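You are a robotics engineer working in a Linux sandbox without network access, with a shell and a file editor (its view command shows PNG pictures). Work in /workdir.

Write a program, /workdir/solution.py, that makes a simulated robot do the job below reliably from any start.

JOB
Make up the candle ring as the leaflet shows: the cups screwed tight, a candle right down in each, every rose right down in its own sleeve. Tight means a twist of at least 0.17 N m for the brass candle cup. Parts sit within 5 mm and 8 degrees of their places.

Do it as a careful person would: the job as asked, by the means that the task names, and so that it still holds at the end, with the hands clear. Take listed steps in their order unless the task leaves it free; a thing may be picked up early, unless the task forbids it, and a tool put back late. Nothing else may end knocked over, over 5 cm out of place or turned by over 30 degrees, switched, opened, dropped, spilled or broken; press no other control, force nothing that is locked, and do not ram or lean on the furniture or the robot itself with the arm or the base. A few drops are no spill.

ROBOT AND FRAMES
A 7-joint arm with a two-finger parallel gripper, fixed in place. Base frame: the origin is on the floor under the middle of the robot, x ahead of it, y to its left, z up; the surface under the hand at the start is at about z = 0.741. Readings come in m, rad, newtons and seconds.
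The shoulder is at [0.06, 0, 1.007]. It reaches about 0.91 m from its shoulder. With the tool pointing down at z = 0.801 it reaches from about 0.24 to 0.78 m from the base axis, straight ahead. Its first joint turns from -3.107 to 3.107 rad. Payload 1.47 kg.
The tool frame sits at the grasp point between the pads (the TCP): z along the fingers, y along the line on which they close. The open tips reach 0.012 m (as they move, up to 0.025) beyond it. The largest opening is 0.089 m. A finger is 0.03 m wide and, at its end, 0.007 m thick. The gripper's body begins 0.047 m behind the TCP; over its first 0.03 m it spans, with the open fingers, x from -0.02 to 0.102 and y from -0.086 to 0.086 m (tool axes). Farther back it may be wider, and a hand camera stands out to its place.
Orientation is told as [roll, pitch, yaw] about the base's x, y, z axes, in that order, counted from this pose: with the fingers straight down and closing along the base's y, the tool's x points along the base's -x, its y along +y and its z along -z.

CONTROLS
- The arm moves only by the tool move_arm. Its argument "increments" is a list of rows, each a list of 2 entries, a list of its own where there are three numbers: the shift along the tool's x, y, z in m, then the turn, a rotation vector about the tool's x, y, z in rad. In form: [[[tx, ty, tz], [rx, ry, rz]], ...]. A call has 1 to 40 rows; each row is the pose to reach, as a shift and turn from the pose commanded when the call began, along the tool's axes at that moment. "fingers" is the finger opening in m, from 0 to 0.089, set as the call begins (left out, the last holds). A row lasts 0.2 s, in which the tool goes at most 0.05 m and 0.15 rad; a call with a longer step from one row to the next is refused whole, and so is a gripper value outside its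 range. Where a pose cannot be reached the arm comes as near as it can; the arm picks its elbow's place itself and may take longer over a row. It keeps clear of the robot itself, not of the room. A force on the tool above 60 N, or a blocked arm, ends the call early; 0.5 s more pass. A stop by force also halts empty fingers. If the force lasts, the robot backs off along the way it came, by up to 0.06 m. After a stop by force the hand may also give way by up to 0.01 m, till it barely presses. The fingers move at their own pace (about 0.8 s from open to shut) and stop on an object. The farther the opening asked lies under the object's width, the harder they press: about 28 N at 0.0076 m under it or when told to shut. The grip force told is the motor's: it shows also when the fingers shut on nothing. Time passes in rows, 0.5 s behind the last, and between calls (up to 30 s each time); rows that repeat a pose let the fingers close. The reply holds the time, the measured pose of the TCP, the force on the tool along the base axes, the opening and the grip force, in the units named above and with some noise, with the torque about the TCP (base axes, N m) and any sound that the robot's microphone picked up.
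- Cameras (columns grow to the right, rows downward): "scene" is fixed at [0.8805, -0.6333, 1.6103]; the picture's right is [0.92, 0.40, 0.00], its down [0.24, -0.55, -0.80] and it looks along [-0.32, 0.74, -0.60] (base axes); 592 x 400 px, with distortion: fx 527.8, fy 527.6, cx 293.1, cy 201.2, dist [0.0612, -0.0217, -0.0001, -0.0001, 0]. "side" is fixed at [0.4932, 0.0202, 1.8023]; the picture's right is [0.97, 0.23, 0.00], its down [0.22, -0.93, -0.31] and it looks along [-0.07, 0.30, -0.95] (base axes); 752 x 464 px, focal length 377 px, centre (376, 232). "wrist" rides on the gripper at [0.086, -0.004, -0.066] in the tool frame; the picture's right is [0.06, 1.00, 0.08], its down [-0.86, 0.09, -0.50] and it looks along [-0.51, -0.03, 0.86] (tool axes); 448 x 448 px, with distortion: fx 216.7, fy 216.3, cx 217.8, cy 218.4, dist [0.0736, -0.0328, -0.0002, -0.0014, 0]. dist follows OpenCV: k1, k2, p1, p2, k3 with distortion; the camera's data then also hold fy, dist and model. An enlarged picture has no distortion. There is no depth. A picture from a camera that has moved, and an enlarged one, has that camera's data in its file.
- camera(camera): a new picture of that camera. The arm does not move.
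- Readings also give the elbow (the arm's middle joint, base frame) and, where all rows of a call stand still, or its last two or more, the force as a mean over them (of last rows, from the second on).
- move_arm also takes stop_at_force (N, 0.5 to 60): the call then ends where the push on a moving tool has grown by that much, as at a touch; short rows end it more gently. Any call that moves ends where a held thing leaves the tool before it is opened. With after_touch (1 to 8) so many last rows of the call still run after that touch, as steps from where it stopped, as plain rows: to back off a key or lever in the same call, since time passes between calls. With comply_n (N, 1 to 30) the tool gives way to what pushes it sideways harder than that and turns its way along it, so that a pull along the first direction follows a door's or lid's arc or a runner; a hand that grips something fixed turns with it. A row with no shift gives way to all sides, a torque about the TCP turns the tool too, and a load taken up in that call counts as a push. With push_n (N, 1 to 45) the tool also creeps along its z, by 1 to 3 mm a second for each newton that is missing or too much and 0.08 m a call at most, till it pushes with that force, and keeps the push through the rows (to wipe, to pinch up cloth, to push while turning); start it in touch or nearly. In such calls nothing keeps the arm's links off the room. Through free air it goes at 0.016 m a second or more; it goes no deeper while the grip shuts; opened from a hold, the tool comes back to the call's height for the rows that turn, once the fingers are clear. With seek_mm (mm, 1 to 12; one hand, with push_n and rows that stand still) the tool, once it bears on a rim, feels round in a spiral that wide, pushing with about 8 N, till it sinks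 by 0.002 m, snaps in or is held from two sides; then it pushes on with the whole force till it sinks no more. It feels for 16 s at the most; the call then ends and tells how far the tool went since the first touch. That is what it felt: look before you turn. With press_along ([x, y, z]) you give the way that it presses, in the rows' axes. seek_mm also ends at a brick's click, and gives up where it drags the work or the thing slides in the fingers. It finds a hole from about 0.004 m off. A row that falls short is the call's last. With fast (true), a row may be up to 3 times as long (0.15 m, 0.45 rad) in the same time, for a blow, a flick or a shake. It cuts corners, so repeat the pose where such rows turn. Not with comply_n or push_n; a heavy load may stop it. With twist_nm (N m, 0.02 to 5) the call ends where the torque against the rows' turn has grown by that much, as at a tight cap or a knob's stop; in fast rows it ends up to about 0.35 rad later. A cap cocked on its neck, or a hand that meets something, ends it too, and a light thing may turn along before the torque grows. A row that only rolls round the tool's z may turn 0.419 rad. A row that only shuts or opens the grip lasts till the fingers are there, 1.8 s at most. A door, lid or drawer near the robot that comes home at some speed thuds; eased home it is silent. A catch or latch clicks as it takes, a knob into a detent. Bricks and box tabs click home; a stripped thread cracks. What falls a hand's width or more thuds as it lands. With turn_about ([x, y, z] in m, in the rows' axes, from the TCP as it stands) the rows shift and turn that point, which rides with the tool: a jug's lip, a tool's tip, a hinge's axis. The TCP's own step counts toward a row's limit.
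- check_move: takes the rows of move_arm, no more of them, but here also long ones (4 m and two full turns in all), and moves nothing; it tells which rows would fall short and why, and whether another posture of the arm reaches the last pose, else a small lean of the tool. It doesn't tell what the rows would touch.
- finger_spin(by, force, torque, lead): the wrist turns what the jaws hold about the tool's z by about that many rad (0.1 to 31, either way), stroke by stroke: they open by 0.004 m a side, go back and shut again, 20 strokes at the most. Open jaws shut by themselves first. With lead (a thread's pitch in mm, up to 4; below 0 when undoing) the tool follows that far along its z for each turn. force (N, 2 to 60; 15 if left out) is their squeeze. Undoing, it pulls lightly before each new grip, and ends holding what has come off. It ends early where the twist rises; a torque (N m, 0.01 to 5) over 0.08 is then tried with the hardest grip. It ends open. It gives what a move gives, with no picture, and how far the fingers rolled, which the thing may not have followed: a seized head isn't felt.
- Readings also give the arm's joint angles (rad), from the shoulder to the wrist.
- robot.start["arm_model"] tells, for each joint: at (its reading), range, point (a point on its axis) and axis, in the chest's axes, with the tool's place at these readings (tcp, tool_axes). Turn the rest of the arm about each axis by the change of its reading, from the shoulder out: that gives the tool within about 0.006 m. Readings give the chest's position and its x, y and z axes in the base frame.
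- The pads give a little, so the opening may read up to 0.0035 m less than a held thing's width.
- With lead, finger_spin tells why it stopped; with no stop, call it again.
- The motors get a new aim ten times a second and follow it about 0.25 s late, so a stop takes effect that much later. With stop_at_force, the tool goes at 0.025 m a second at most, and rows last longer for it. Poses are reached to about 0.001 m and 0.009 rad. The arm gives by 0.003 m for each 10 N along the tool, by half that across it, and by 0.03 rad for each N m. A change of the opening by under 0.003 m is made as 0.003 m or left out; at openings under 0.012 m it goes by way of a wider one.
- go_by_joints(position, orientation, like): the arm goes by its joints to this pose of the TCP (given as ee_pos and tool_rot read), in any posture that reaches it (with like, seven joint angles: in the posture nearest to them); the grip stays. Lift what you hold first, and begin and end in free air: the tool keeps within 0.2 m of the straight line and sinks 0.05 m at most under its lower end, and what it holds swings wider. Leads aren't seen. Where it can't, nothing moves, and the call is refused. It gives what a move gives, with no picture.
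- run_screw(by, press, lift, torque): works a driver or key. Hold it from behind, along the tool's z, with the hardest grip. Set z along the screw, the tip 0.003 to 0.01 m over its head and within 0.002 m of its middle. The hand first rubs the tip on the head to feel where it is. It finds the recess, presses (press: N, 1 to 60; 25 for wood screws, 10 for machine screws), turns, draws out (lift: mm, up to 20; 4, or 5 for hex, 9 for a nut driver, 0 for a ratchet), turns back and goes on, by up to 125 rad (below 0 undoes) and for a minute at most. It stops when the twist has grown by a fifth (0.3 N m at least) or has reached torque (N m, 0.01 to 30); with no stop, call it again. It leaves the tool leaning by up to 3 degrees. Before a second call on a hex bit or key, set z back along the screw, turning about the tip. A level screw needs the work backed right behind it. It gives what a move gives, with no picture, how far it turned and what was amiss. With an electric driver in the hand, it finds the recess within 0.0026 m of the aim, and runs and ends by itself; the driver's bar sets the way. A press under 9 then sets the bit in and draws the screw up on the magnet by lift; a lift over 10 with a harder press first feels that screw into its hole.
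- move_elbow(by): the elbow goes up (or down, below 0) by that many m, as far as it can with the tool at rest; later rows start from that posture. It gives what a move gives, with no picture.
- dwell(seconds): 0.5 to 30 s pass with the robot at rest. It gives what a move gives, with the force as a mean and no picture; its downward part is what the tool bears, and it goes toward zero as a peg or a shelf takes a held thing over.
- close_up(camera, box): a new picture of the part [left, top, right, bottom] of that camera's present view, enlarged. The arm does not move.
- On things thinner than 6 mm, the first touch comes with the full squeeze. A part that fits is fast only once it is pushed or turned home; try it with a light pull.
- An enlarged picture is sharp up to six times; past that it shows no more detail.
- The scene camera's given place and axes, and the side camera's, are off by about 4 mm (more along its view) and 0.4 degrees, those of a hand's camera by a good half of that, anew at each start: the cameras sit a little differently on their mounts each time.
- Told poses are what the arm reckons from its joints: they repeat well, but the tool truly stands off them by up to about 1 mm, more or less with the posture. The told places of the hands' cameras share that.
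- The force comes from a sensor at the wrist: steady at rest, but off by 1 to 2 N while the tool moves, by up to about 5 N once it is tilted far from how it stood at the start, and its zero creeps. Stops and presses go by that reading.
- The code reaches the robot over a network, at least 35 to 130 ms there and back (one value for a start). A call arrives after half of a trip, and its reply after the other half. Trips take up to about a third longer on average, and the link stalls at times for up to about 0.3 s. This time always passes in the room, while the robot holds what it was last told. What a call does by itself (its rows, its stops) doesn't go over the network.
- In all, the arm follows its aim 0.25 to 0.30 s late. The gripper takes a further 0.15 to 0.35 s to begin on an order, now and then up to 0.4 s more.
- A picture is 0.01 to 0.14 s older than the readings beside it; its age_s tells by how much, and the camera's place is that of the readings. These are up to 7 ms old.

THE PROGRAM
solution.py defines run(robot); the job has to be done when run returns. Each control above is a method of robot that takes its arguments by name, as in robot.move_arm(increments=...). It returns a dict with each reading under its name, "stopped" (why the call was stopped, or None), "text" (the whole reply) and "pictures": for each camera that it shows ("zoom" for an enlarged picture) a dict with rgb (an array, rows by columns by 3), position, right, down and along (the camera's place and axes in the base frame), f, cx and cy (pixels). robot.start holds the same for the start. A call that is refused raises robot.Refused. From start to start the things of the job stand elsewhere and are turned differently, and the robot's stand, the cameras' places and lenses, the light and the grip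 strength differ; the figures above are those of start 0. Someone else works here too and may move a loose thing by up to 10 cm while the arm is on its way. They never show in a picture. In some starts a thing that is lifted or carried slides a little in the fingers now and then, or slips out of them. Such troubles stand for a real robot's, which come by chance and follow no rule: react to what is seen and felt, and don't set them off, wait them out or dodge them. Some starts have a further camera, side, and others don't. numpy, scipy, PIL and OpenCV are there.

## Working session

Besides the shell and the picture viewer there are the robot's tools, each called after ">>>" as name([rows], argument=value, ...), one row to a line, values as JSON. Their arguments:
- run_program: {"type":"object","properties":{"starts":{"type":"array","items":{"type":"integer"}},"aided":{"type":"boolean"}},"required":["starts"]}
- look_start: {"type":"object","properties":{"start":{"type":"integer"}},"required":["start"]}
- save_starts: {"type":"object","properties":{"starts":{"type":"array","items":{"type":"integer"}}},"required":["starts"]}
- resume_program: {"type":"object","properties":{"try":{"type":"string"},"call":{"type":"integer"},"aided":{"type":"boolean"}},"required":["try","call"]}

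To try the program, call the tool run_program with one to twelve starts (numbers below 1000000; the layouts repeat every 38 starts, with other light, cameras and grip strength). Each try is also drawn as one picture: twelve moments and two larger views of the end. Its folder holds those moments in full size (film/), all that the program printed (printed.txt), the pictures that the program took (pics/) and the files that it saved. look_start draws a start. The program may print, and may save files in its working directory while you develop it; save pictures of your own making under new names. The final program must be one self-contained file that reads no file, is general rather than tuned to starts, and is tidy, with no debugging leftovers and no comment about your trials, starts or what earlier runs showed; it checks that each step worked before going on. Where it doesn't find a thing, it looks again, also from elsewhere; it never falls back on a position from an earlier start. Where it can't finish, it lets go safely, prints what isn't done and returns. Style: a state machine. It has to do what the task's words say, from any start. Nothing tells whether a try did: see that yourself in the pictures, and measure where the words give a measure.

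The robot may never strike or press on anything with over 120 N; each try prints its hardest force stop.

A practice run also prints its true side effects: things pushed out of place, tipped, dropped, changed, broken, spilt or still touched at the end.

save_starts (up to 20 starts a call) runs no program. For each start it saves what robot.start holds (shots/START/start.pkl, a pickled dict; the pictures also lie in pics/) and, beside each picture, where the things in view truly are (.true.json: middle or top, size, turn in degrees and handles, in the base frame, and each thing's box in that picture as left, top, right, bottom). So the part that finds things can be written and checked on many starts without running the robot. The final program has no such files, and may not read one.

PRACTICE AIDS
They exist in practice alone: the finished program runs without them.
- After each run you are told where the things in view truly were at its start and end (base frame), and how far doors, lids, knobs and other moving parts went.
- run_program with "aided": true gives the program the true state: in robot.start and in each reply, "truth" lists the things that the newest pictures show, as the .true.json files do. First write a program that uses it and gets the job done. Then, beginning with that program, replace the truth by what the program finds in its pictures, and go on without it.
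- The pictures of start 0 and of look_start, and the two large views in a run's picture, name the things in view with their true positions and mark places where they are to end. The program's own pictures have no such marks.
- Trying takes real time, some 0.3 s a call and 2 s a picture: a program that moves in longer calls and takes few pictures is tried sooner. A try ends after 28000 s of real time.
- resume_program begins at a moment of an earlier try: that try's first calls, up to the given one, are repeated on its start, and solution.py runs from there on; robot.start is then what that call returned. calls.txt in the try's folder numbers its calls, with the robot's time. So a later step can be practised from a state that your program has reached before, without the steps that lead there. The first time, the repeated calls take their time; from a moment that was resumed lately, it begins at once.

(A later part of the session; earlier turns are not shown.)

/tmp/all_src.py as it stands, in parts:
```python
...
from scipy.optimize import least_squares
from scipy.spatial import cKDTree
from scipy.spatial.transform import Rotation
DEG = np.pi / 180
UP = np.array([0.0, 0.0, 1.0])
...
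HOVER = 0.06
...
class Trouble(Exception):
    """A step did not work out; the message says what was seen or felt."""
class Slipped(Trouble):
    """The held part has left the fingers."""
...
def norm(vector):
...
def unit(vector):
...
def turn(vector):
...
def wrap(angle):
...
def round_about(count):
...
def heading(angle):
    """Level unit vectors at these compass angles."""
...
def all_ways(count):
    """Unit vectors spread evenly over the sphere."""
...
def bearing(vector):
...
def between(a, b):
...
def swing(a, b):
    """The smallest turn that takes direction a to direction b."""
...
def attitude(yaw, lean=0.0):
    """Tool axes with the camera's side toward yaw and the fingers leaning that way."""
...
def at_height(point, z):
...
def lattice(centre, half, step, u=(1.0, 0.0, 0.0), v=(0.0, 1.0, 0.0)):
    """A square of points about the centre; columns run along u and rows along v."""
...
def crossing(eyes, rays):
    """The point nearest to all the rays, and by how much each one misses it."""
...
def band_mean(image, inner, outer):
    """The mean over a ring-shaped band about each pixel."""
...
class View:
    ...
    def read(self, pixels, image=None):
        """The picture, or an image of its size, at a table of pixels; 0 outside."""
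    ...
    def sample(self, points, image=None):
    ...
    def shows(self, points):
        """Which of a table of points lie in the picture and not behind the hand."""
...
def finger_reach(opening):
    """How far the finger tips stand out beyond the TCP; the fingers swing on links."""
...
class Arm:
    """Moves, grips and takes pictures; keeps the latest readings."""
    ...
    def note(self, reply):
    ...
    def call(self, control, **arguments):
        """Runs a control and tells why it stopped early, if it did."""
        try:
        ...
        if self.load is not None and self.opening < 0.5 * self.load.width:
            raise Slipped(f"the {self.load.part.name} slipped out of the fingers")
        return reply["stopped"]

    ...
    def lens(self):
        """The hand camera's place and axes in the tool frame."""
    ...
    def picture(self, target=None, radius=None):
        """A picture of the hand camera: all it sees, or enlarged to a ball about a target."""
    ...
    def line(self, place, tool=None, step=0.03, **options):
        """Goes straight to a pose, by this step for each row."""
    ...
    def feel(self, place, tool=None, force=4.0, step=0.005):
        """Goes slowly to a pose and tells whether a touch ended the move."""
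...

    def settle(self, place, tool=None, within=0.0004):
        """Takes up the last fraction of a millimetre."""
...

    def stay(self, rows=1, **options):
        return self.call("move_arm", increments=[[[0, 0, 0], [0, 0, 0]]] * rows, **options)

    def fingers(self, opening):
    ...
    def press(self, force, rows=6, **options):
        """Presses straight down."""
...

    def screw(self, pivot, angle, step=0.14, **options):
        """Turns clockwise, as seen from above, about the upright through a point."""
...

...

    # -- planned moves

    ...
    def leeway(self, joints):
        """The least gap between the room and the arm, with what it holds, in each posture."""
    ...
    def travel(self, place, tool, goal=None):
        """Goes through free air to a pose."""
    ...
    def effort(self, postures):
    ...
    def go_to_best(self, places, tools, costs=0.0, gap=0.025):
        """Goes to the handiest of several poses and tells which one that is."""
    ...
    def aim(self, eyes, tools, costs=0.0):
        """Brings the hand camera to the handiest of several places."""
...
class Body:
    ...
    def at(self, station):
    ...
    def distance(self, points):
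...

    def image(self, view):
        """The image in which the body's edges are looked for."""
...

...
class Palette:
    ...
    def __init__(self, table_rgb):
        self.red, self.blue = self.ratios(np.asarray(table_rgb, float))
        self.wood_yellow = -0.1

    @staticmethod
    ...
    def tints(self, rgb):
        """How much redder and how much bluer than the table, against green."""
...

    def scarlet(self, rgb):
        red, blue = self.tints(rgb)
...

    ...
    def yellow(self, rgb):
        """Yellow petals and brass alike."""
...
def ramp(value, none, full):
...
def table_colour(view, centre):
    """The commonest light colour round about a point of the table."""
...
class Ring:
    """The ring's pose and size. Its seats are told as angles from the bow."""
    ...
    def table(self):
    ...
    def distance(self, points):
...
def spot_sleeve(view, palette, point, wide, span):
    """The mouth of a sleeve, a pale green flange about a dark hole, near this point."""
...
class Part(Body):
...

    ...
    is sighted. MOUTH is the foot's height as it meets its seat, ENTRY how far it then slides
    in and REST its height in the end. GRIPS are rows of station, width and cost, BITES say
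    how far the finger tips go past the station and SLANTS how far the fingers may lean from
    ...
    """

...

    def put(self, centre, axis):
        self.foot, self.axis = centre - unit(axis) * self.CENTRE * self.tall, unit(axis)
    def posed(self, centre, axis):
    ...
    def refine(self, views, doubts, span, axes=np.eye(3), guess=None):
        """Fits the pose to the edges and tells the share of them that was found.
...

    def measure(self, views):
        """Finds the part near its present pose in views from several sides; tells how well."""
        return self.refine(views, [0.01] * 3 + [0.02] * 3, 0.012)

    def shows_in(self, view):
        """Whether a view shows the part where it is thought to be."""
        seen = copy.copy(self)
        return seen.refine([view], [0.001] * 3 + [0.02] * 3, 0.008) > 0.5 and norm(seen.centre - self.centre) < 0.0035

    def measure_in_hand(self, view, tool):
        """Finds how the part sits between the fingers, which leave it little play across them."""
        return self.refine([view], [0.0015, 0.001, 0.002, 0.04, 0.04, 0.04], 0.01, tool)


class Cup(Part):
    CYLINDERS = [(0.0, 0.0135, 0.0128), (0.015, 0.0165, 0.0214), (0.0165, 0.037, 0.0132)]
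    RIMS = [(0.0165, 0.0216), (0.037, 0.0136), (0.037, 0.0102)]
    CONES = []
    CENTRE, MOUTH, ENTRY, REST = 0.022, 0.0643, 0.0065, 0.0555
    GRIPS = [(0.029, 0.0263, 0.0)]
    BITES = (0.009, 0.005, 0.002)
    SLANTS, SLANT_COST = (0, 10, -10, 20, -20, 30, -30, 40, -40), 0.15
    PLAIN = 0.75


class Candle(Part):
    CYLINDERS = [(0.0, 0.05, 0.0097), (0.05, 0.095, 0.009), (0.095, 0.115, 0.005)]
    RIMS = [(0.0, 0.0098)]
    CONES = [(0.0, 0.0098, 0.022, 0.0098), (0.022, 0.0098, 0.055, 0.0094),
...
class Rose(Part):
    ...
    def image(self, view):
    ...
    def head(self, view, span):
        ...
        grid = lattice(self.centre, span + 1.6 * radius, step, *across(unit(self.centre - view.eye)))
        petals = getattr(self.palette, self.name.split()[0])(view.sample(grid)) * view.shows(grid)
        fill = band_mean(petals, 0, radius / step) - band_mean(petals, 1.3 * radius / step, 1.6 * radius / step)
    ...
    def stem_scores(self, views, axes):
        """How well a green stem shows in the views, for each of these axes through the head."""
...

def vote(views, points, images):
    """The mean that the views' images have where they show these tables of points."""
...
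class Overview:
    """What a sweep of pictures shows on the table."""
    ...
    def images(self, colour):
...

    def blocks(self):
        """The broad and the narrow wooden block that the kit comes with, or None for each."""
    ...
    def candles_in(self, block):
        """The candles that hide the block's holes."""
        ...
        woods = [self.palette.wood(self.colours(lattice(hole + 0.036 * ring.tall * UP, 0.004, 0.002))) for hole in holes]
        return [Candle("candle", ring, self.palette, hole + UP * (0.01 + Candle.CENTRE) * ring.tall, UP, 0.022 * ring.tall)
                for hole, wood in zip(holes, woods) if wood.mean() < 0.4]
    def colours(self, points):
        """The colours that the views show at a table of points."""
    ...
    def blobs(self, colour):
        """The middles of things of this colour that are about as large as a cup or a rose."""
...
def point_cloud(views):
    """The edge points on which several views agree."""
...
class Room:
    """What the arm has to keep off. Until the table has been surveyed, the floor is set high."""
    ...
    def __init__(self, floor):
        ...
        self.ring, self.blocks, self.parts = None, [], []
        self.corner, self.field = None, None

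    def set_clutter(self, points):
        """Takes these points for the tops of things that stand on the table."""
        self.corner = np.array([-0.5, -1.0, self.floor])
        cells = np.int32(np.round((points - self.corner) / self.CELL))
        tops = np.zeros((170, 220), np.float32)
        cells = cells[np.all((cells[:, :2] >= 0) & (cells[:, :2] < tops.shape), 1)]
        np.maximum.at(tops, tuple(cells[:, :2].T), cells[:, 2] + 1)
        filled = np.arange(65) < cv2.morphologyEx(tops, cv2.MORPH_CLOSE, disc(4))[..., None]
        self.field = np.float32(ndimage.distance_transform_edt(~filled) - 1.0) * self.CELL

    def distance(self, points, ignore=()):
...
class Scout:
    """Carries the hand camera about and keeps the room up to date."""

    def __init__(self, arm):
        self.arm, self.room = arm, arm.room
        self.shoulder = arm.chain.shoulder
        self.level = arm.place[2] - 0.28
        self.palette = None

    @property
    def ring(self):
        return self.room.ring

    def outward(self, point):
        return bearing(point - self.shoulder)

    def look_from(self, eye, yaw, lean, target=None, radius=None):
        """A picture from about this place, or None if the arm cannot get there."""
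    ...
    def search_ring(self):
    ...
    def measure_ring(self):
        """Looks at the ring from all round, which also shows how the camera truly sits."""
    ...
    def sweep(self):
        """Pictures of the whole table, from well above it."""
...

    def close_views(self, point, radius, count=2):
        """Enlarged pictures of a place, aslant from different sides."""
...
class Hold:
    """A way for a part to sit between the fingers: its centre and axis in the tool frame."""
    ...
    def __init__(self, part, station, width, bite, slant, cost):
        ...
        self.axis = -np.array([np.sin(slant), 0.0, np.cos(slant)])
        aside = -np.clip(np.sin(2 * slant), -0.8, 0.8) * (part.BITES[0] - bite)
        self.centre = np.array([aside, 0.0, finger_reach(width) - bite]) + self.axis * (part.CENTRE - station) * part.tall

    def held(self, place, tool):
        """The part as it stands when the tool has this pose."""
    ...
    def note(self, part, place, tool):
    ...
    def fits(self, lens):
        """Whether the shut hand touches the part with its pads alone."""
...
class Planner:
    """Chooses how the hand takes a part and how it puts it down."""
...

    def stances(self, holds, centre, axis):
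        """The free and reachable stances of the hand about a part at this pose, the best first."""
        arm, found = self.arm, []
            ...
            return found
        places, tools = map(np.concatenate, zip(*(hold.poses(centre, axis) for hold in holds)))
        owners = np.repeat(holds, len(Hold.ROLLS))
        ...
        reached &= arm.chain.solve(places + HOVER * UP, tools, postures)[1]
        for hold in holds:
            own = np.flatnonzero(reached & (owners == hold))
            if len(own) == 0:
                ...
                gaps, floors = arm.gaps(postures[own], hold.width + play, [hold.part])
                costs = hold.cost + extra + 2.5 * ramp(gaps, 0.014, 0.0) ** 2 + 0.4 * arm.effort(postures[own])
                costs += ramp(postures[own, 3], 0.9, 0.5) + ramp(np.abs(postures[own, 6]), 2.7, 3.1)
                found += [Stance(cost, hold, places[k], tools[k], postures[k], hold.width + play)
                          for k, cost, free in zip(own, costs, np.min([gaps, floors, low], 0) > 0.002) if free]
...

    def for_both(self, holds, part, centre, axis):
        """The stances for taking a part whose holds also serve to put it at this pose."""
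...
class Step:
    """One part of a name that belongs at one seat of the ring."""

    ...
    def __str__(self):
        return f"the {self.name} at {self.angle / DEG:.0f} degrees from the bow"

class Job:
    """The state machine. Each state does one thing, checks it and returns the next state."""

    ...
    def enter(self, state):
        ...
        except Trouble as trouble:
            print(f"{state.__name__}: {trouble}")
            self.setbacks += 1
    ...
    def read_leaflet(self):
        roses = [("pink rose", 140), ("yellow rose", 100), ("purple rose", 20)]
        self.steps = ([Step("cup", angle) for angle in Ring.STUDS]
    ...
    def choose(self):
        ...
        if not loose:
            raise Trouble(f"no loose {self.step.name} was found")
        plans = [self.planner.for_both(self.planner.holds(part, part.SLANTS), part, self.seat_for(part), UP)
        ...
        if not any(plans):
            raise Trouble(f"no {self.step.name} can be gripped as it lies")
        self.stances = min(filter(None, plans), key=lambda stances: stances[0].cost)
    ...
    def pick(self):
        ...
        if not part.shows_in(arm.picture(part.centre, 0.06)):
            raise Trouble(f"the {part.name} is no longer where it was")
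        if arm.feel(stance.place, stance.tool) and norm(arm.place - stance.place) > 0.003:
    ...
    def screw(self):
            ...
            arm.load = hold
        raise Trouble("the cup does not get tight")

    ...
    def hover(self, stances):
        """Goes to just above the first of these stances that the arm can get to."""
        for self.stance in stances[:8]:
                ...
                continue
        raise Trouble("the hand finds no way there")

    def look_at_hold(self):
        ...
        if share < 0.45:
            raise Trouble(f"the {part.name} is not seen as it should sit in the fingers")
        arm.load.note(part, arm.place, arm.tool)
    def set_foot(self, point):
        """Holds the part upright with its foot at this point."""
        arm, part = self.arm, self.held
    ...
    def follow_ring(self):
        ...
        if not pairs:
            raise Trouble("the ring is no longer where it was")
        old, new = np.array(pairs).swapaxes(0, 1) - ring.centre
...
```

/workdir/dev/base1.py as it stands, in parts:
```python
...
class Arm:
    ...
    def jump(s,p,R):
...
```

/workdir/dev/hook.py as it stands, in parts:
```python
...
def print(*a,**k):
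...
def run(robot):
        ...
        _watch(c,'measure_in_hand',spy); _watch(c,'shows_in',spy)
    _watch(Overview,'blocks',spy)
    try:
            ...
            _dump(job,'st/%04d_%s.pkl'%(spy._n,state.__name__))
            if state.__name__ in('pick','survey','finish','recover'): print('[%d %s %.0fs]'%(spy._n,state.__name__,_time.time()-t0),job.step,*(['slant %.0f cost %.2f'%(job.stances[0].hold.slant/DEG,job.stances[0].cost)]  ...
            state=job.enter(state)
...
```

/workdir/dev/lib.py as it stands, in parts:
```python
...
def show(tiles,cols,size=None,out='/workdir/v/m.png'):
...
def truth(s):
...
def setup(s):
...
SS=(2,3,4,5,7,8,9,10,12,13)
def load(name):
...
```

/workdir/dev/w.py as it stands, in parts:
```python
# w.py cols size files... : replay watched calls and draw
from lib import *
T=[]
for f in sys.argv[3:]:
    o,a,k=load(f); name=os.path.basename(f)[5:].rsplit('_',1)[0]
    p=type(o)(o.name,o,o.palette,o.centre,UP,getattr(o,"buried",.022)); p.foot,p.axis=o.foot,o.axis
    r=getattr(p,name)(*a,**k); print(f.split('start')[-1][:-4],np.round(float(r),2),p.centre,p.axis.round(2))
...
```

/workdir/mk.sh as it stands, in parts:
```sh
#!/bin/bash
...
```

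```bash
cd /workdir && cat > dev/ed.py <<'E'
def sub(f,a,b):
    f='/workdir/src/'+[x for x in __import__('os').listdir('/workdir/src') if x.startswith(str(f))][0]
    s=open(f).read(); assert s.count(a)==1,(f,s.count(a),a[:60]); open(f,'w').write(s.replace(a,b))
def cut(f,a,z,b):
    """replace from a up to (not including) z"""
    f='/workdir/src/'+[x for x in __import__('os').listdir('/workdir/src') if x.startswith(str(f))][0]
    s=open(f).read(); assert s.count(a)==1,(f,s.count(a),a[:60]); i=s.index(a); k=s.index(z,i+1) if z else len(s); open(f,'w').write(s[:i]+b+s[k:])
E
cd dev && python - <<'E'
from ed import *
sub(20,'''            raise Slipped(f"the {self.load.part.name} slipped out of the fingers")
''','''            part, self.load = self.load.part, None
            raise Slipped(f"the {part.name} slipped out of the fingers")
''')
cut(20,'    def settle(','    def stay(','''    def settle(self, place):
        """Takes up the last millimetre sideways, over which the joints stick and jump."""
        for _ in range(4):
            if norm((place - self.place)[:2]) > 0.0005:
                self.line(self.place + (place - self.place) * [0.7, 0.7, 0.0])

    def withdraw(self):
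        """Rises until the hand and what it holds are clear of everything."""
        for _ in range(4):
            if self.leeway(self.joints)[0] < 0.025:
                self.feel(self.place + 0.03 * UP, force=8, step=0.01)

''')
cut(20,'    def screw(','    # -- planned','''    def roll(self, angle, step=0.14, **options):
        """Turns clockwise about the fingers' axis, and stands still for a moment."""
        count = int(np.clip(np.ceil(abs(angle) / step), 1, 38))
        angles = np.sign(angle) * np.minimum(np.r_[1:count + 1, count, count] * step, abs(angle))
        return self.call("move_arm", increments=[[[0, 0, 0], [0, 0, a]] for a in angles.tolist()], **options)

    def free_roll(self, sense, opening, ignore):
        """How far the hand can roll one way or the other before something is in its way."""
        sense *= self.chain.roll_sense
        postures = self.joints + np.outer(sense * np.arange(53) * 0.1, np.eye(7)[6])
        gaps = self.gaps(postures, opening, ignore)[0]
        free = (gaps > min(0.006, gaps[0] - 0.001)) & (sense * postures[:, 6] < 2.8)
        return 0.1 * np.sum(np.cumprod(free[1:]))

''')

sub(40,'''        self.wood_yellow = -0.1
''','''        self.light, self.wood_yellow = table_rgb[1], -0.1
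''')
sub(40,'''    def scarlet(''','''    def pale(self, rgb):
        """The pale green of the sleeves."""
        return ramp(-self.tints(rgb)[0], 0.06, 0.14) * ramp(rgb[..., 1] / self.light, 0.45, 0.75)

    def scarlet(''')

cut(50,'''    in and REST its height''','    def put(','''    in and REST its height in the end. GRIPS are rows of station, width and cost, of which
    only the first leaves the foot free. BITES say how far the finger tips go past the station
    and SLANTS how far the fingers may lean from the axis, in degrees, the best first.
    TILTS are the angles from upright at which the part can be left on the table.
    """

    PLAIN = 0.5
    TILTS = (0, 90)

    def __init__(self, name, ring, palette, centre, axis=UP):
        self.name, self.ring, self.palette = name, ring, palette
        self.tall, self.wide = ring.tall, ring.wide
        super().__init__(centre, axis, self.CYLINDERS, self.RIMS, self.CONES)
        size = np.array([ring.tall, ring.tall, ring.wide])
        self.cylinders, self.rims, self.cones = self.cylinders * size, self.rims * size[1:], self.cones * size[1:]
        self.put(centre, axis)
        self.seated = self.gripped = False

    @property
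    def centre(self):
        return self.at(self.CENTRE * self.tall)

    @property
    def bottom(self):
        """The height of the part's lowest point."""
        return np.min(self.at(self.cylinders[:, :2])[..., 2] - self.cylinders[:, 2:] * norm(self.axis[:2]))

    def colour(self, rgb):
        return self.palette.yellow(rgb)

    def laid(self, spot, axis):
        """The part as it would lie on the table over this spot."""
        return self.posed(spot + UP * (self.ring.table - self.posed(spot, axis).bottom), axis)

''')
cut(50,'''    def shows_in(self, view):
        """Whether''','    def measure_in_hand','''    def spot(self, view):
        """The point near the centre at which a view shows the part, or None."""
        seen = copy.copy(self)
        return seen.centre if seen.refine([view], [0.004, 0.004, 0.001] + [0.01] * 3, 0.01) > self.PLAIN else None

    def shows_in(self, view):
        """Whether a view shows the part where it is thought to be."""
        spot = self.spot(view)
        return spot is not None and norm(np.cross(spot - self.centre, unit(spot - view.eye))) < 0.005

''')
cut(50,'class Cup(','    def image(','''class Stud(Part):
    """The ring's threaded pin on its collar."""

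    CYLINDERS = [(0.0, 0.005, 0.0085), (0.006, 0.015, 0.0029)]
    RIMS = [(0.005, 0.0085), (0.006, 0.0073)]
    CONES = [(0.006, 0.0029, 0.014, 0.0029)]
    CENTRE, REST = 0.006, 0.0484


class Cup(Part):
    CYLINDERS = [(0.0, 0.0135, 0.0128), (0.015, 0.0165, 0.0214), (0.0165, 0.037, 0.0132)]
    RIMS = [(0.0165, 0.0216), (0.037, 0.0136), (0.037, 0.0102)]
    CONES = []
    CENTRE, MOUTH, ENTRY, REST = 0.022, 0.0643, 0.0065, 0.0555
    GRIPS = [(0.029, 0.0263, 0.0), (0.036, 0.0263, 0.5), (0.005, 0.0256, 0.5), (0.0158, 0.0428, 1.5)]
    BITES = (0.008, 0.005, 0.002)
    SLANTS, SLANT_COST = (0, 10, -10, 20, -20, 30, 40), 0.15
    PLAIN = 0.7


class Candle(Part):
    CYLINDERS = [(0.0, 0.05, 0.0095), (0.05, 0.103, 0.0086), (0.103, 0.117, 0.003)]
    RIMS = [(0.0, 0.0098)]
    CONES = [(0.0, 0.0098, 0.024, 0.0098), (0.024, 0.0098, 0.06, 0.0093),
             (0.06, 0.0093, 0.103, 0.0086), (0.103, 0.0086, 0.117, 0.0029)]
    CENTRE, MOUTH, ENTRY, REST = 0.07, 0.0925, 0.022, 0.0705
    GRIPS = [(0.08, 0.0185, 0.0), (0.055, 0.019, 0.5)]
    BITES = (0.016, 0.008, 0.002)
    SLANTS, SLANT_COST = (0, 10, -10, 20, -20, 30, 40, 50), 0.03

    def hides(self, points, eye):
        """A candle that stands by itself has its foot in a hole."""
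        buried = (points - self.foot) @ self.axis < self.ENTRY * self.tall
        return super().hides(points, eye) | (buried & (self.axis[2] > 0.95 and not self.gripped))

    def measure(self, views):
        return self.refine(views, [0.005, 0.005, 0.001] + [0.02] * 3, 0.008)


class Rose(Part):
    """Its head is too ragged for an outline and is sighted by colour."""

    CYLINDERS = [(0.0, 0.035, 0.00256), (0.037, 0.065, 0.0186)]
    RIMS = []
    CONES = [(0.002, 0.00256, 0.027, 0.00256)]
    CENTRE, MOUTH, ENTRY, REST = 0.052, 0.072, 0.0235, 0.0485
    GRIPS = [(0.0505, 0.0372, 0.0), (0.015, 0.005, 2.0)]
    BITES = (0.012, 0.009, 0.005)
    SLANTS, SLANT_COST = (30, 35, 40, 45, 50, 55, 20, 10), 0.05
    TILTS = (88, 70, 50)

    def colour(self, rgb):
        return getattr(self.palette, self.name.split()[0])(rgb)

''')
sub(50,'''getattr(self.palette, self.name.split()[0])(view.sample(grid))''','''self.colour(view.sample(grid))''')
cut(50,'''    def measure(self, views):
        heads''','def vote(','''    def measure(self, views):
        heads = {view: self.head(view, 0.015) for view in views}
        views = [view for view in views if heads[view] is not None]
        if len(views) < 2:
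            return 0.0
        centre, misses = crossing([view.eye for view in views], [unit(heads[view] - view.eye) for view in views])
        self.put(centre, self.axis)
        axes = all_ways(6000)
        feet = centre[2] - axes[:, 2] * self.CENTRE * self.tall - self.ring.table
        unsupported = ramp(-feet, 0.003, 0.008) + ramp(feet, 0.003, 0.008) * ramp(axes[:, 2], 0.5, 0.8)
        scores = self.stem_scores(views, axes) - 0.06 * unsupported
        if misses.max() > 0.006 or scores.max() < 0.04:
            return 0.0
        self.put(centre, axes[scores.argmax()])
        return self.refine(views, [0.0015] * 3 + [0.1] * 3, 0.003)

    def spot(self, view):
        head = self.head(view, 0.01)
        stem_gone = abs(self.axis[2]) < 0.9 and self.stem_scores([view], self.axis[None])[0] < -0.02
        return None if stem_gone else head

    def measure_in_hand(self, view, tool):
        axes = turn(np.outer(np.linspace(-0.4, 0.4, 41), np.cross(self.axis, tool[:, 1]))) @ self.axis
        guess = axes[np.argmax(self.stem_scores([view], axes) - norm(axes - self.axis) ** 2)]
        return self.refine([view], [0.001, 0.001, 0.001, 0.05, 0.02, 0.05], 0.012, tool, guess)


''')
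sub(50,'''hole + UP * (0.01 + Candle.CENTRE) * ring.tall, UP, 0.022 * ring.tall)''','''hole + UP * (0.01 + Candle.CENTRE) * ring.tall)''')
sub(50,'''    def blocks(self):''','''    def ring_motion(self, seated):
        """The shift and turn that bring the ring's seats to where they, or the parts in them, show."""
        ring = self.ring
        shifts, angles = lattice(0.0, 0.15, 0.002), np.arange(-50, 51) * DEG
        scores = np.zeros((len(angles), *shifts.shape[:2]))
        for seat in np.append(Ring.SLEEVES, Ring.STUDS):
            point, colour, radius = ring.seat(seat), self.palette.pale, 0.008
            if seat in Ring.STUDS:
                point, colour = ring.seat(seat, Stud.REST + Stud.CENTRE), self.palette.yellow
            for part in seated:
                if not isinstance(part, Candle) and norm((part.centre - point)[:2]) < 0.01:
                    point, colour, radius = part.centre, part.colour, 0.018
            votes = vote(self.views, [self.grid + (point[2] - self.grid[..., 2:]) * UP], self.images(colour))
            votes = band_mean(votes ** 2, 0, radius * ring.wide / self.STEP)
            for score, angle in zip(scores, angles):
                cells = (shifts + ring.centre + turn(UP * angle) @ (point - ring.centre) - self.grid[0, 0]) / self.STEP
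                score += cv2.remap(votes, np.float32(cells[..., :2]), None, cv2.INTER_LINEAR).clip(0) ** 0.5 / 9
        if scores.max() < 0.3:
            return None
        best, row, column = np.unravel_index(scores.argmax(), scores.shape)
        return shifts[row, column], angles[best]

    def bare_spots(self, corners):
        """Places with nothing on the table round about, within the outline of these points."""
        bare = vote(self.views, [self.grid], self.images(self.palette.bare))
        spots = self.grid[::8, ::8][band_mean(bare > 0.5, 0, 0.045 / self.STEP)[::8, ::8] > 0.9]
        return spots[Delaunay(corners[:, :2]).find_simplex(spots[:, :2]) >= 0]

    def blocks(self):''')
sub(10,'import cKDTree','import Delaunay, cKDTree')

sub(60,'''        self.corner, self.field = None, None
''','''        self.corner, self.field = None, None
        self.tabletop, self.spots = [], []

    def move_ring(self, shift, angle=0.0):
        """Moves the ring with its parts. A change of height holds for all that stands on the table."""
        ring, rise = self.ring, shift * UP
        for part in self.parts:
            carried = ring.centre + shift + turn(UP * angle) @ (part.centre - ring.centre)
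            part.put(carried if part.seated else part.centre + rise, part.axis)
        ring.centre, ring.bow = ring.centre + shift, ring.bow + angle
        self.floor = ring.table
''')

cut(70,'    def close_views(',None,'''    def close_views(self, point, radius, away=0.27):
        """Two or three enlarged pictures of a place, aslant from different sides."""
        options = np.array(list(itertools.product(round_about(24), np.array([52, 40]) * DEG, np.array([-20, 0]) * DEG)))
        yaws, slants, leans = options.T
        rays = heading(yaws) * np.sin(slants)[:, None] + np.outer(np.cos(slants), UP)
        tools = np.array([attitude(yaw, lean) for yaw, lean in zip(yaws, leans)])
        below = at_height(point, max(point[2] - 0.04, self.ring.table + 0.01))
        sight = self.room.distance(below + np.linspace(0.04, 0.22, 10)[:, None, None] * rays)
        costs = ramp(sight, 0.03, 0.0).sum(0) - 3 * slants + self.dice.uniform(0, 0.3, len(yaws))
        views = []
        while len(views) < 3 and np.isfinite(costs).any():
            left = np.flatnonzero(np.isfinite(costs))
            try:
                chosen = left[self.arm.aim(point + away * rays[left], tools[left], costs[left])]
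            except Trouble:
                break
            views.append(self.arm.picture(point, radius))
            apart = np.abs(wrap(yaws - yaws[chosen]))
            costs = np.where(apart < 50 * DEG, np.inf, costs + (apart > 140 * DEG))
        return views

    def inspect(self, guesses):
        """The first of these guesses at one thing that a close look bears out, or None."""
        views = self.close_views(guesses[0].centre, 0.075 * self.ring.tall)
        return next((part for part in guesses if len(views) > 1 and part.measure(views) > part.PLAIN), None)

    def survey(self, wanted):
        """Maps the table, and finds the loose parts of the wanted names."""
        room, ring, palette = self.room, self.ring, self.palette
        overview = Overview(self.sweep(), ring, palette)
        known = [part for part in room.parts if not part.seated]
        room.parts = [part for part in room.parts if part.seated]
        motion = overview.ring_motion(room.parts)
        print("   ring motion", motion)
        if motion is not None and norm(motion[0]) + ring.radius * abs(motion[1]) > 0.006:
            room.move_ring(*motion)
        broad, narrow = overview.blocks()
        room.blocks = [block for block in (broad, narrow) if block]
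        if broad:
            red, blue = palette.tints(overview.colours(lattice(broad.centre + broad.half[2] * UP, 0.03, 0.005)))
            palette.wood_yellow = np.median(-blue - 1.3 * red)
        hints = [[candle] for candle in (overview.candles_in(narrow) if narrow else ())]
        for colour in ("yellow", "pink", "purple"):
            for point, _ in overview.blobs(getattr(palette, colour)):
                hints.append([Cup("cup", ring, palette, point + 0.005 * UP)] * (colour == "yellow")
                             + [Rose(f"{colour} rose", ring, palette, point)])
        cloud = point_cloud(overview.views)
        cloud = cloud[cloud[:, 2] > ring.table + 0.025]
        room.floor = ring.table
        room.set_clutter(np.vstack([cloud] + [part.at(part.cylinders[-1, 1]) for part, *_ in hints]))
        missing = list(wanted)
        for guesses in hints:
            names, centre = [part.name for part in guesses], guesses[0].centre
            if not set(names) & set(missing) or any(norm(part.centre - centre) < 0.02 for part in room.parts):
                continue
            same = [part for part in known if part.name in names and norm(part.centre - centre) < 0.015]
            part = same[0] if same else self.inspect(guesses)
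            if part is not None and part.name in missing:
                missing.remove(part.name)
                room.parts.append(part)
        room.field = None
        room.set_clutter(cloud[room.distance(cloud) > 0.018])
        room.tabletop += [thing.centre for thing in room.parts + room.blocks] + list(ring.seat(Ring.SLEEVES))
        room.spots = list(overview.bare_spots(np.array(room.tabletop)))

    def follow_ring(self, views, seat):
        """Corrects the ring's pose by what close views show of its seats; tells whether that was enough."""
        ring, sightings = self.ring, []
        for view, angle in itertools.product(views, np.append(Ring.SLEEVES, Ring.STUDS)):
            point = ring.seat(angle)
            marks = [part for part in self.room.parts if part.seated and norm((part.centre - point)[:2]) < 0.01]
            if angle in Ring.STUDS:
                marks = [part for part in marks if isinstance(part, Cup)]
                marks.append(Stud("stud", ring, self.palette, ring.seat(angle, Stud.REST + Stud.CENTRE)))
            if not view.shows(lattice(point, 0.005, 0.005)).all() or marks and isinstance(marks[0], Rose):
                continue
            spot = marks[0].spot(view) if marks else spot_sleeve(view, self.palette, point, ring.wide, 0.01)
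            if spot is not None:
                sightings.append((angle, marks[0].centre if marks else point, spot, unit(spot - view.eye)))
        if len(sightings) < 2:
            return False
        angles, old, new, rays = map(np.array, zip(*sightings))
        doubts = 0.0002 + 0.006 * norm(ring.seat(angles) - ring.seat(seat))

        def residuals(numbers):
            moved = ring.centre + numbers[:3] + (old - ring.centre) @ turn(UP * numbers[3]).T
            misses = np.cross(moved - new, rays) / doubts[:, None]
            return np.append(np.arcsinh(misses), numbers / [0.004, 0.004, 0.0007 * len(views) ** 2, 0.03])

        numbers = least_squares(residuals, np.zeros(4), x_scale=0.01).x
        print("   ring", np.int32(angles / DEG + .5), (numbers[:3] * 1000).round(1), round(numbers[3] / DEG, 2), "res", np.abs(residuals(numbers)[:-4]).max().round(1))
        self.room.move_ring(numbers[:3], numbers[3])
        return True
''')
sub(70,'''        self.palette = None
''','''        self.palette = None
        self.dice = np.random.default_rng(0)
''')

sub(80,'''        aside = -np.clip(np.sin(2 * slant), -0.8, 0.8) * (part.BITES[0] - bite)
        self.centre = np.array([aside, 0.0, finger_reach(width) - bite]) + self.axis * (part.CENTRE - station) * part.tall
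''','''        aside = -np.clip(np.sin(2 * slant), -0.8, 0.8) * (part.BITES[0] - bite)
        pinch = np.array([aside, 0.0, finger_reach(width) - bite * min(part.tall, 1.0)])
        self.centre = pinch + self.axis * (part.CENTRE - station) * part.tall
''')
cut(80,'    def __init__(self, arm):','    def stances(','''    def __init__(self, arm):
        self.arm, self.room = arm, arm.room
        self.shunned = []

    def holds(self, part, anyhow=False):
        """The holds that serve to seat a part, or all that serve to move it."""
        slants, price = (range(-180, 180, 15), 0.0) if anyhow else (part.SLANTS, part.SLANT_COST)
        holds = [Hold(part, station, width * part.wide, bite, slant * DEG,
                      cost + 0.3 * shallow + price * abs(slant - slants[0]))
                 for station, width, cost in (part.GRIPS if anyhow else part.GRIPS[:1])
                 for shallow, bite in enumerate(part.BITES) for slant in slants]
        return [hold for hold in holds if hold.fits(self.arm.lens[0])]

''')
sub(80,'''        for hold in holds:
            own =''','''        dislike = 0.4 * arm.effort(postures) + ramp(postures[:, 3], 0.9, 0.5) + ramp(np.abs(postures[:, 6]), 2.7, 3.1)
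        for failed in self.shunned:
            alike = ramp(between(tools[:, :, 0], failed.tool[:, 0]), 1.0, 0.0)
            dislike += 2.0 * alike * (norm(places - failed.place) < 0.04)
        for hold in holds:
            own =''')
sub(80,''' ** 2 + 0.4 * arm.effort(postures[own])
                costs += ramp(postures[own, 3], 0.9, 0.5) + ramp(np.abs(postures[own, 6]), 2.7, 3.1)
''',''' ** 2 + dislike[own]
''')
cut(80,'    def for_both(',None,'''    def for_both(self, holds, part, goal):
        """The stances for taking a part whose holds also serve to put it at the goal's pose."""
        takes = self.stances(holds, part)
        puts = self.stances(list({take.hold: None for take in takes}), goal)
        later = {put.hold: put.cost - put.hold.cost for put in reversed(puts)}
        takes = [take._replace(cost=take.cost + later[take.hold]) for take in takes if take.hold in later]
        return sorted(takes, key=lambda take: take.cost)

    def parkings(self, part):
        """Poses on the bare table from which a part is easy to take, the best first."""
        room, shoulder = self.room, self.arm.chain.shoulder
        spots = np.reshape([at_height(spot, room.floor + 0.02) for spot in room.spots], (-1, 3))
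        space = room.distance(spots, [part])
        costs = ramp(space, 0.12, 0.03) + 3 * np.abs(norm((spots - shoulder)[:, :2]) - 0.48) + norm(spots - part.centre)
        chosen = []
        for index in np.argsort(costs):
            if space[index] > 0.035 and len(chosen) < 3 and all(norm(spots[index] - spot) > 0.08 for spot in chosen):
                chosen.append(spots[index])
        for tilt, spot in itertools.product(np.array(part.TILTS) * DEG, chosen):
            poses = [part.laid(spot, np.cos(tilt) * UP + np.sin(tilt) * way) for way in heading(round_about(8 if tilt else 1))]
            yield from sorted(poses, key=lambda pose: min([s.cost for s in self.stances(self.holds(part), pose)], default=np.inf))

    def detour(self, part):
        """Stances for taking an awkwardly lying part and a handier pose for it, or None."""
        holds = list({take.hold: None for take in self.stances(self.holds(part, True), part)})
        for pose in self.parkings(part) if holds else ():
            stances = self.for_both(holds, part, pose)
            if stances:
                return stances, pose
        return None
''')
sub(80,'''    def stances(self, holds, centre, axis):
        """The free and reachable stances of the hand about a part at this pose, the best first."""''','''    def stances(self, holds, pose):
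        """The free and reachable stances of the hand about a part in this pose, the best first."""''')
sub(80,'hold.poses(centre, axis) for','hold.poses(pose.centre, pose.axis) for')
E
cat > ../src/90_job.py <<'E'


# ---------------------------------------------------------------- the job

class Step:
    """One part of a name that belongs at one seat of the ring."""

    def __init__(self, name, angle):
        self.name, self.angle = name, angle
        self.part, self.tight = None, False

    @property
    def done(self):
        return self.part is not None and (self.tight or self.name != "cup")

    def __str__(self):
        return f"the {self.name} at {self.angle / DEG:.0f} degrees from the bow"


class Job:
    """The state machine. Each state does one thing, checks it and returns the next state."""

    TIGHT = 0.17  # N m, as the task asks
    TIGHTEN_TO = 0.29
    PATIENCE = 8  # setbacks in a row; three times as many in all

    def __init__(self, robot):
        self.room = Room(robot.start["ee_pos"][2] - 0.12)
        self.arm = Arm(robot, self.room)
        self.scout, self.planner = Scout(self.arm), Planner(self.arm)
        self.steps, self.step = [], None
        self.stances, self.stance, self.parking = [], None, None
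        self.setbacks = self.all_setbacks = self.offers = 0

    @property
    def ring(self):
        return self.room.ring

    @property
    def held(self):
        return self.arm.load.held(self.arm.place, self.arm.tool)

    @property
    def mouth(self):
        """Where the held part's foot meets its seat."""
        return self.ring.seat(self.step.angle, self.held.MOUTH)

    @property
    def sunk(self):
        """How far the held part is into its seat."""
        return self.mouth[2] - self.held.foot[2]

    @property
    def spent(self):
        return self.setbacks >= self.PATIENCE or self.all_setbacks >= 3 * self.PATIENCE

    def run(self):
        state = self.find_ring
        while state is not None:
            state = self.enter(state)

    def enter(self, state):
        try:
            return state()
        except Trouble as trouble:
            print(f"{state.__name__}: {trouble}")
            self.setbacks += 1
            self.all_setbacks += 1
            return self.recover if self.setbacks < self.PATIENCE + 4 else self.finish

    # -- states: looking and planning

    def find_ring(self):
        self.scout.search_ring()
        self.scout.measure_ring()
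        return self.read_leaflet

    def read_leaflet(self):
        roses = [("pink rose", 2), ("pink rose", 3), ("yellow rose", 1), ("yellow rose", 4), ("purple rose", 0), ("purple rose", 5)]
        self.steps = ([Step("cup", angle) for angle in Ring.STUDS]
                      + [Step(name, Ring.SLEEVES[index]) for name, index in roses]
                      + [Step("candle", angle) for angle in Ring.STUDS])
        return self.survey

    def survey(self):
        """Finds the loose parts. One that has dropped into a right seat stays there."""
        self.scout.survey([step.name for step in self.steps if step.part is None])
        for step, part in itertools.product(self.steps, self.room.parts):
            if step.part is None and part.name == step.name and norm(part.foot - self.seated(part, step).foot) < 0.005:
                step.part, part.seated = part, True
        return self.choose

    def choose(self):
        """Takes up the leaflet's next step, and picks the part and the grip for it."""
        self.step = next((step for step in self.steps if not step.done), None)
        self.stance = self.parking = None
        if self.step is None:
            return self.review
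        if self.spent:
            return self.finish
        if self.step.part is not None:
            return self.reach_cup
        loose = [part for part in self.room.parts if part.name == self.step.name and not part.seated]
        if not loose:
            raise Trouble(f"no loose {self.step.name} was found")
        plans = [self.planner.for_both(self.planner.holds(part), part, self.seated(part)) for part in loose]
        if any(plans):
            self.stances = min(filter(None, plans), key=lambda stances: stances[0].cost)
            return self.pick
        for self.stances, self.parking in filter(None, map(self.planner.detour, loose)):
            self.setbacks += 1
            return self.pick
        self.room.parts = [part for part in self.room.parts if part not in loose]
        raise Trouble(f"no {self.step.name} can be gripped as it lies")

    def review(self):
        """Looks the finished ring over; a part that is not in its seat is done again."""
        ring = self.ring
        views = self.scout.close_views(ring.centre + 0.04 * UP, 1.5 * ring.radius, 0.36)
        for step in self.steps:
            part = step.part
            if not any(part.shows_in(view) for view in views):
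                print("   review doubts", step)
                seen = self.scout.inspect([copy.copy(part)])
                if seen is None or norm(seen.centre - part.centre) > 0.008:
                    self.room.parts.remove(part)
                    step.part = None
        if not all(step.done for step in self.steps):
            raise Trouble("not every part is seen in its seat")
        return self.finish

    # -- states: moving a part

    def pick(self):
        arm = self.arm
        hold = self.hover(self.stances).hold
        part = hold.part
        try:
            if not part.shows_in(arm.picture(part.centre, 0.06)):
                raise Trouble(f"the {part.name} is no longer where it was")
            self.descend()
            self.grip(hold)
        finally:
            self.room.parts.remove(part)
        hold.note(part, arm.place, arm.tool)
        hold.centre[1] = 0.0
        arm.load, part.gripped, self.offers = hold, True, 0
        self.room.spots.append(part.centre)
        if arm.feel(arm.place + HOVER * UP, force=12):
            raise Trouble(f"the {part.name} does not come up freely")
        return self.carry if self.parking is None else self.lay_down

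    def carry(self):
        self.offers += 1
        self.hover(self.planner.stances([self.arm.load], self.seated(self.held)))
        return self.line_up

    def line_up(self):
        """Sights the seat from two places, and brings the part's foot just over it."""
        arm, seat, radius = self.arm, self.ring.seat(self.step.angle), 0.09 * self.ring.wide
        self.look_at_hold()
        self.set_foot(self.mouth + 0.045 * UP)
        place, tool = arm.place, arm.tool
        shifts = np.array([(0.045, 0.01), (-0.045, 0.01), (0.03, 0.04), (-0.03, 0.04), (0.0, 0.02)])
        arm.go_to_best(place + shifts @ [tool[:, 1], UP], [tool] * len(shifts), -50 * np.abs(shifts[:, 0]), 0.005)
        views = [arm.picture(seat, radius)]
        arm.line(place, step=0.015)
        if not self.scout.follow_ring(views + [arm.picture(seat, radius)], self.step.angle):
            raise Trouble("the ring is no longer where it was")
        self.set_foot(self.mouth + 0.015 * UP)
        return self.insert

    def insert(self):
        """Lowers the foot into the seat. If it lands beside it, the height of the touch tells
        how far it was misjudged along the line of sight."""
        sight = self.look_at_hold()
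        if not self.dip(self.mouth):
            misjudged = np.clip(-self.sunk * sight[2] / (sight[2] ** 2 + 0.06), -0.006, 0.006)
            if not self.dip(self.mouth + misjudged * sight):
                before = self.held.foot
                self.arm.press(4, seek_mm=5)
                print("   seek", ((self.held.foot - before) * 1000).round(1), "sight", sight.round(2), "sunk", round(self.sunk * 1000, 1))
        return self.press_home

    def press_home(self):
        name, entry = self.step.name, self.held.ENTRY * self.ring.tall
        for force in (10, 20):
            if entry / 2 < self.sunk < entry - 0.003:
                self.arm.press(force, comply_n=2)
                print("   pressed", force, round(self.sunk * 1000, 1))
        if abs(self.sunk - entry) > min(0.005, entry / 2):
            raise Trouble(f"the {name} went {self.sunk * 1000:.0f} mm down, not {entry * 1000:.0f} mm")
        return self.let_go

    def let_go(self):
        """Leaves the part in its seat and sees that it stays there."""
        part = self.seated(self.held)
        self.room.move_ring((self.held.foot - part.foot) * [0.5, 0.5, 0.0])
        part = self.seated(part)
        part.seated, part.gripped = True, False
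        self.release()
        self.room.parts.append(part)
        if not part.shows_in(self.look_at_ring()):
            self.room.parts.remove(part)
            raise Trouble(f"the {part.name} did not stay in its seat")
        self.step.part, self.setbacks = part, 0
        return self.choose

    def put_aside(self):
        """Finds a place on the table for a part that cannot be seated as it is held."""
        for self.parking in self.planner.parkings(self.held):
            if self.planner.stances([self.arm.load], self.parking):
                return self.lay_down
        raise Trouble(f"there is no place to put the {self.held.name} down")

    def lay_down(self):
        arm = self.arm
        stance = self.hover(self.planner.stances([arm.load], self.parking))
        arm.feel(stance.place + 0.012 * UP, stance.tool, force=3)
        if not arm.feel(stance.place - 0.012 * UP, force=3, step=0.0015):
            raise Trouble(f"the {self.held.name} did not meet the table")
        self.release()
        return self.survey

    # -- states: screwing a cup

    def reach_cup(self):
        """Sets the open fingers squarely about a cup that sits on its pin."""
        cup = self.step.part
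        holds = [hold for hold in self.planner.holds(cup) if hold.slant == 0]
        stance = self.hover(self.planner.stances(holds, cup))
        before = cup.centre
        if not cup.shows_in(self.look_at_ring()):
            self.room.parts.remove(cup)
            self.step.part = None
            raise Trouble("the cup is no longer on its pin")
        thread = (cup.MOUTH - cup.ENTRY - cup.REST) * cup.tall
        self.stance = stance._replace(place=stance.place + cup.centre - before + thread * UP)
        self.descend()
        return self.screw

    def screw(self):
        """Turns the cup down its thread, stroke by stroke, until the twist rises."""
        arm, turned = self.arm, 0.0
        while turned < 45:
            self.wind_back()
            arc = arm.free_roll(1, self.stance.opening, [self.step.part])
            if arm.roll(arc, push_n=3, twist_nm=0.1):
                print("   turned", round(turned, 1), "+ of", round(arc, 1))
                return self.tighten
            turned += max(arc, 0.5)
        raise Trouble("the cup does not get tight")

    def tighten(self):
        """Turns on in small steps until two readings in a row show the twist wanted."""
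        arm, twists = self.arm, [0.0]
        if arm.free_roll(1, arm.opening, [self.step.part]) < 0.7:
            self.wind_back()
        while len(twists) < 25 and min(twists[-2:]) < self.TIGHTEN_TO:
            arm.roll(0.025 * (twists[-1] < self.TIGHTEN_TO))
            twists.append(arm.torque[2])
        print("   twists", np.int32(np.round(np.array(twists[1:]) * 100)))
        if min(twists[-2:]) < 1.2 * self.TIGHT:
            raise Trouble("the cup does not get tight")
        self.step.tight, self.setbacks = True, 0
        self.room.move_ring((arm.place - self.step.part.centre) * [1, 1, 0])
        self.release()
        self.look_at_ring()
        return self.choose

    # -- states: setbacks and the end

    def recover(self):
        """Gets the hand clear, then tries another way or takes a fresh look."""
        arm = self.arm
        if self.stance is not None:
            self.planner.shunned.append(self.stance)
            if arm.load is None:
                arm.fingers(self.stance.opening)
            self.stance = None
        arm.withdraw()
        if arm.load is not None:
            return self.put_aside if self.spent or self.offers >= 2 or self.parking is not None else self.carry
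        if self.spent:
            return self.finish
        return self.survey if self.steps else self.find_ring

    def finish(self):
        left = [str(step) for step in self.steps if not step.done] if self.steps else ["the whole job"]
        print("Not done: " + "; ".join(left) if left else "The candle ring is made up.")
        return None

    # -- helpers

    def seated(self, part, step=None):
        """The part as it would stand right down in a step's seat."""
        return part.posed(self.ring.seat((step or self.step).angle, part.REST + part.CENTRE), UP)

    def hover(self, stances):
        """Goes to just above the first of these stances that the arm can get to."""
        arm = self.arm
        for self.stance in stances[:8]:
            try:
                if arm.load is None:
                    arm.fingers(self.stance.opening)
                arm.travel(self.stance.place + HOVER * UP, self.stance.tool)
                return self.stance
            except Slipped:
                raise
            except Trouble as trouble:
                print("   hover:", trouble)
                continue
        raise Trouble("the hand finds no way there")

    def descend(self):
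        arm, stance = self.arm, self.stance
        if arm.feel(stance.place, stance.tool) and norm(arm.place - stance.place) > 0.003:
            raise Trouble(f"the hand met something on its way down to the {stance.hold.part.name}")
        arm.settle(stance.place)

    def grip(self, hold):
        self.arm.fingers(0.0)
        if abs(self.arm.opening - hold.width) > 0.001 + 0.2 * hold.width:
            raise Trouble(f"the fingers did not shut on the {hold.part.name}")

    def release(self):
        arm = self.arm
        arm.load = None
        arm.fingers(max(self.stance.opening, arm.opening + 0.008))
        arm.line(arm.place + HOVER * UP, step=0.01)

    def wind_back(self):
        """Takes a new grip on the cup with the wrist turned back as far as it is free to."""
        arm, stance = self.arm, self.stance
        arm.fingers(stance.opening)
        arm.line(at_height(arm.place, stance.place[2]), attitude(bearing(arm.tool[:, 0])))
        arm.roll(-arm.free_roll(-1, stance.opening, [self.step.part]), 0.4)
        self.grip(stance.hold)

    def look_at_hold(self):
        """Sees how the part sits in the fingers, and tells the line of sight to its foot."""
        arm = self.arm
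        view = arm.picture(self.held.at(0.025), 0.05)
        part = self.held
        before = part.foot
        share = part.measure_in_hand(view, arm.tool)
        print("   hold", round(share, 2), ((part.foot - before) @ arm.tool * 1000).round(1), (part.axis @ arm.tool).round(3), arm.opening)
        if share < 0.45:
            raise Trouble(f"the {part.name} is not seen as it should sit in the fingers")
        arm.load.note(part, arm.place, arm.tool)
        return unit(part.foot - view.eye)

    def look_at_ring(self):
        view = self.arm.picture(self.ring.seat(self.step.angle, 0.085), 0.09 * self.ring.wide)
        self.scout.follow_ring([view], self.step.angle)
        return view

    def set_foot(self, point):
        """Holds the part upright with its foot at this point."""
        arm = self.arm
        tool = swing(self.held.axis, UP) @ arm.tool
        if arm.feel(point - arm.load.held(np.zeros(3), tool).foot, tool, force=6):
            raise Trouble(f"the {self.held.name} met something on its way to the seat")

    def dip(self, aim):
        """Lowers the foot onto a point, pushes lightly, and tells whether it went in."""
        arm, entry = self.arm, self.held.ENTRY * self.ring.tall
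        if self.sunk > -0.008:
            arm.line(arm.place + 0.005 * UP)
        self.set_foot(aim + 0.006 * UP)
        arm.settle(arm.place + aim - self.held.foot)
        if not arm.feel(arm.place - (entry + 0.012) * UP, force=3, step=0.0015):
            raise Trouble(f"the {self.held.name} passed beside its seat")
        first = self.sunk
        arm.press(4)
        print("   dip sunk %.1f -> %.1f of %.1f" % (first * 1000, self.sunk * 1000, entry * 1000), "off", ((self.held.foot - self.mouth)[:2] * 1000).round(1), arm.force)
        return self.sunk > entry / 2


def run(robot):
    Job(robot).run()
E
sed -i "s/p=type(o)(o.name,o,o.palette,o.centre,UP,getattr(o,\"buried\",.022)); p.foot,p.axis=o.foot,o.axis/p=fresh(o,f)/" w.py
cat >> lib.py <<'E'
def fresh(o,f=None):
    r=getattr(o,'ring',None) or load(sorted(glob.glob(os.path.dirname(f)+'/../st/*pick*'))[0]).room.ring
    p=type(o)(o.name,r,o.palette,o.centre); p.foot,p.axis=o.foot,o.axis; p.gripped=getattr(o,'gripped',False); p.seated=o.seated
    return p
E
python w.py 8 200 ../runs/017_start1/w/*measure_*rose* ../runs/017_start11/w/*measure_*{rose,candle}* ../runs/017_start1/w/*shows*
```

```text
1/w/0098_measure_yellowrose 0.0 [0.1652 0.3646 0.8545] [0. 0. 1.]
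1/w/0102_measure_yellowrose 1.0 [0.2052 0.2612 0.8534] [-0. -0.  1.]
1/w/0106_measure_pinkrose 0.69 [0.2769 0.5234 0.856 ] [ 0.02 -0.01  1.  ]
1/w/0110_measure_pinkrose 1.0 [0.0466 0.4521 0.854 ] [-0.  0.  1.]
1/w/0114_measure_purplerose 0.93 [0.1061 0.5441 0.8542] [0. 0. 1.]
1/w/0118_measure_purplerose 0.98 [0.3226 0.6312 0.8539] [-0.    0.01  1.  ]
1/w/0264_measure_in_hand_pinkrose 0.96 [0.5953 0.2708 0.962 ] [-0.  0.  1.]
1/w/0270_measure_in_hand_pinkrose 1.0 [0.5948 0.2711 0.9455] [-0. -0.  1.]
1/w/0287_measure_in_hand_pinkrose 1.0 [0.495  0.3877 0.9612] [0.   0.01 1.  ]
1/w/0293_measure_in_hand_pinkrose 1.0 [0.4943 0.3894 0.9455] [ 0.   -0.01  1.  ]
1/w/0313_measure_in_hand_yellowrose 1.0 [0.5666 0.1933 0.9629] [-0. -0.  1.]
1/w/0319_measure_in_hand_yellowrose 1.0 [0.5658 0.1934 0.9466] [-0.01  0.    1.  ]
11/w/0106_measure_yellowrose 1.0 [0.2257 0.306  0.6871] [-0.77 -0.64  0.  ]
11/w/0110_measure_yellowrose 1.0 [0.0972 0.4907 0.6891] [-0.88  0.47  0.04]
11/w/0114_measure_pinkrose 0.78 [0.1742 0.423  0.6867] [-0.98 -0.19  0.02]
11/w/0118_measure_pinkrose 1.0 [0.3048 0.6905 0.6861] [0.8  0.6  0.01]
11/w/0122_measure_purplerose 1.0 [0.4252 0.4374 0.687 ] [-0.36 -0.93  0.02]
11/w/0126_measure_purplerose 1.0 [0.4133 0.5726 0.6891] [ 0.7  -0.71  0.03]
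11/w/0074_measure_candle 0.99 [ 0.7519 -0.0134  0.7531] [-0.  0.  1.]
11/w/0078_measure_candle 0.98 [0.7244 0.0544 0.753 ] [-0.01 -0.    1.  ]
11/w/0082_measure_candle 0.96 [0.6961 0.1212 0.7532] [-0.  0.  1.]
1/w/0123_shows_in_cup 1.0 [ 0.652  -0.0934  0.8221] [0. 0. 1.]
1/w/0168_shows_in_cup 1.0 [0.5486 0.0042 0.8224] [0. 0. 1.]
1/w/0210_shows_in_cup 1.0 [0.4431 0.0307 0.8225] [0. 0. 1.]
1/w/0254_shows_in_pinkrose 1.0 [0.0467 0.4521 0.8537] [-0.  0.  1.]
1/w/0279_shows_in_pinkrose 1.0 [0.2767 0.5234 0.855 ] [ 0.01 -0.02  1.  ]
1/w/0305_shows_in_yellowrose 1.0 [0.2052 0.2614 0.8534] [-0.  0.  1.]
1/w/0329_shows_in_yellowrose 0.0 [0.1648 0.3639 0.8533] [0.3  0.37 0.88]
```

```bash
cd /workdir/dev && cat > t11.py <<'E'
from lib import *
for s in SS:
    D,ring,pal=setup(s)
    if s==2: print(D.keys())
    V=D['sweep'] if 'sweep' in D else D['views']
    pal.light=table_colour(V[3],at_height(ring.centre,ring.table))[1]
    ring.centre=ring.centre+[0.06,-0.04,0]; ring.bow+=20*DEG
    t=time.time(); o=Overview(V,ring,pal); m=o.ring_motion([]); t=time.time()-t
    pts=np.array([x['centre'] for x in truth(s)] or [ring.centre+d for d in ([.3,0,0],[0,.3,0],[-.3,-.3,0])])
    print(s,m and ((m[0]+[0.06,-0.04,0])*1000,m[1]/DEG+20),round(t,1),len(o.bare_spots(pts)))
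E
python t11.py; cd ..; sed -i 's/_watch(c,.shows_in.,spy)/_watch(c,"shows_in",spy,lambda s,r: r or print("   NOT SHOWN",spy._n,s.name))/' dev/hook.py; sed -i "s/    _watch(Overview,'blocks',spy)/    _watch(Overview,'blocks',spy); _watch(Scout,'follow_ring',spy)/; s/in('pick','survey','finish','recover')/in('pick','survey','finish','recover','lay_down','review')/" dev/hook.py; ./mk.sh
```

```text
dict_keys(['ring', 'palette', 'fix', 'lens', 'survey', 'leaf'])Traceback (most recent call last):
  File "/workdir/dev/t11.py", line 5, in <module>
    V=D['sweep'] if 'sweep' in D else D['views']
                                      ~^^^^^^^^^
KeyError: 'views'
```

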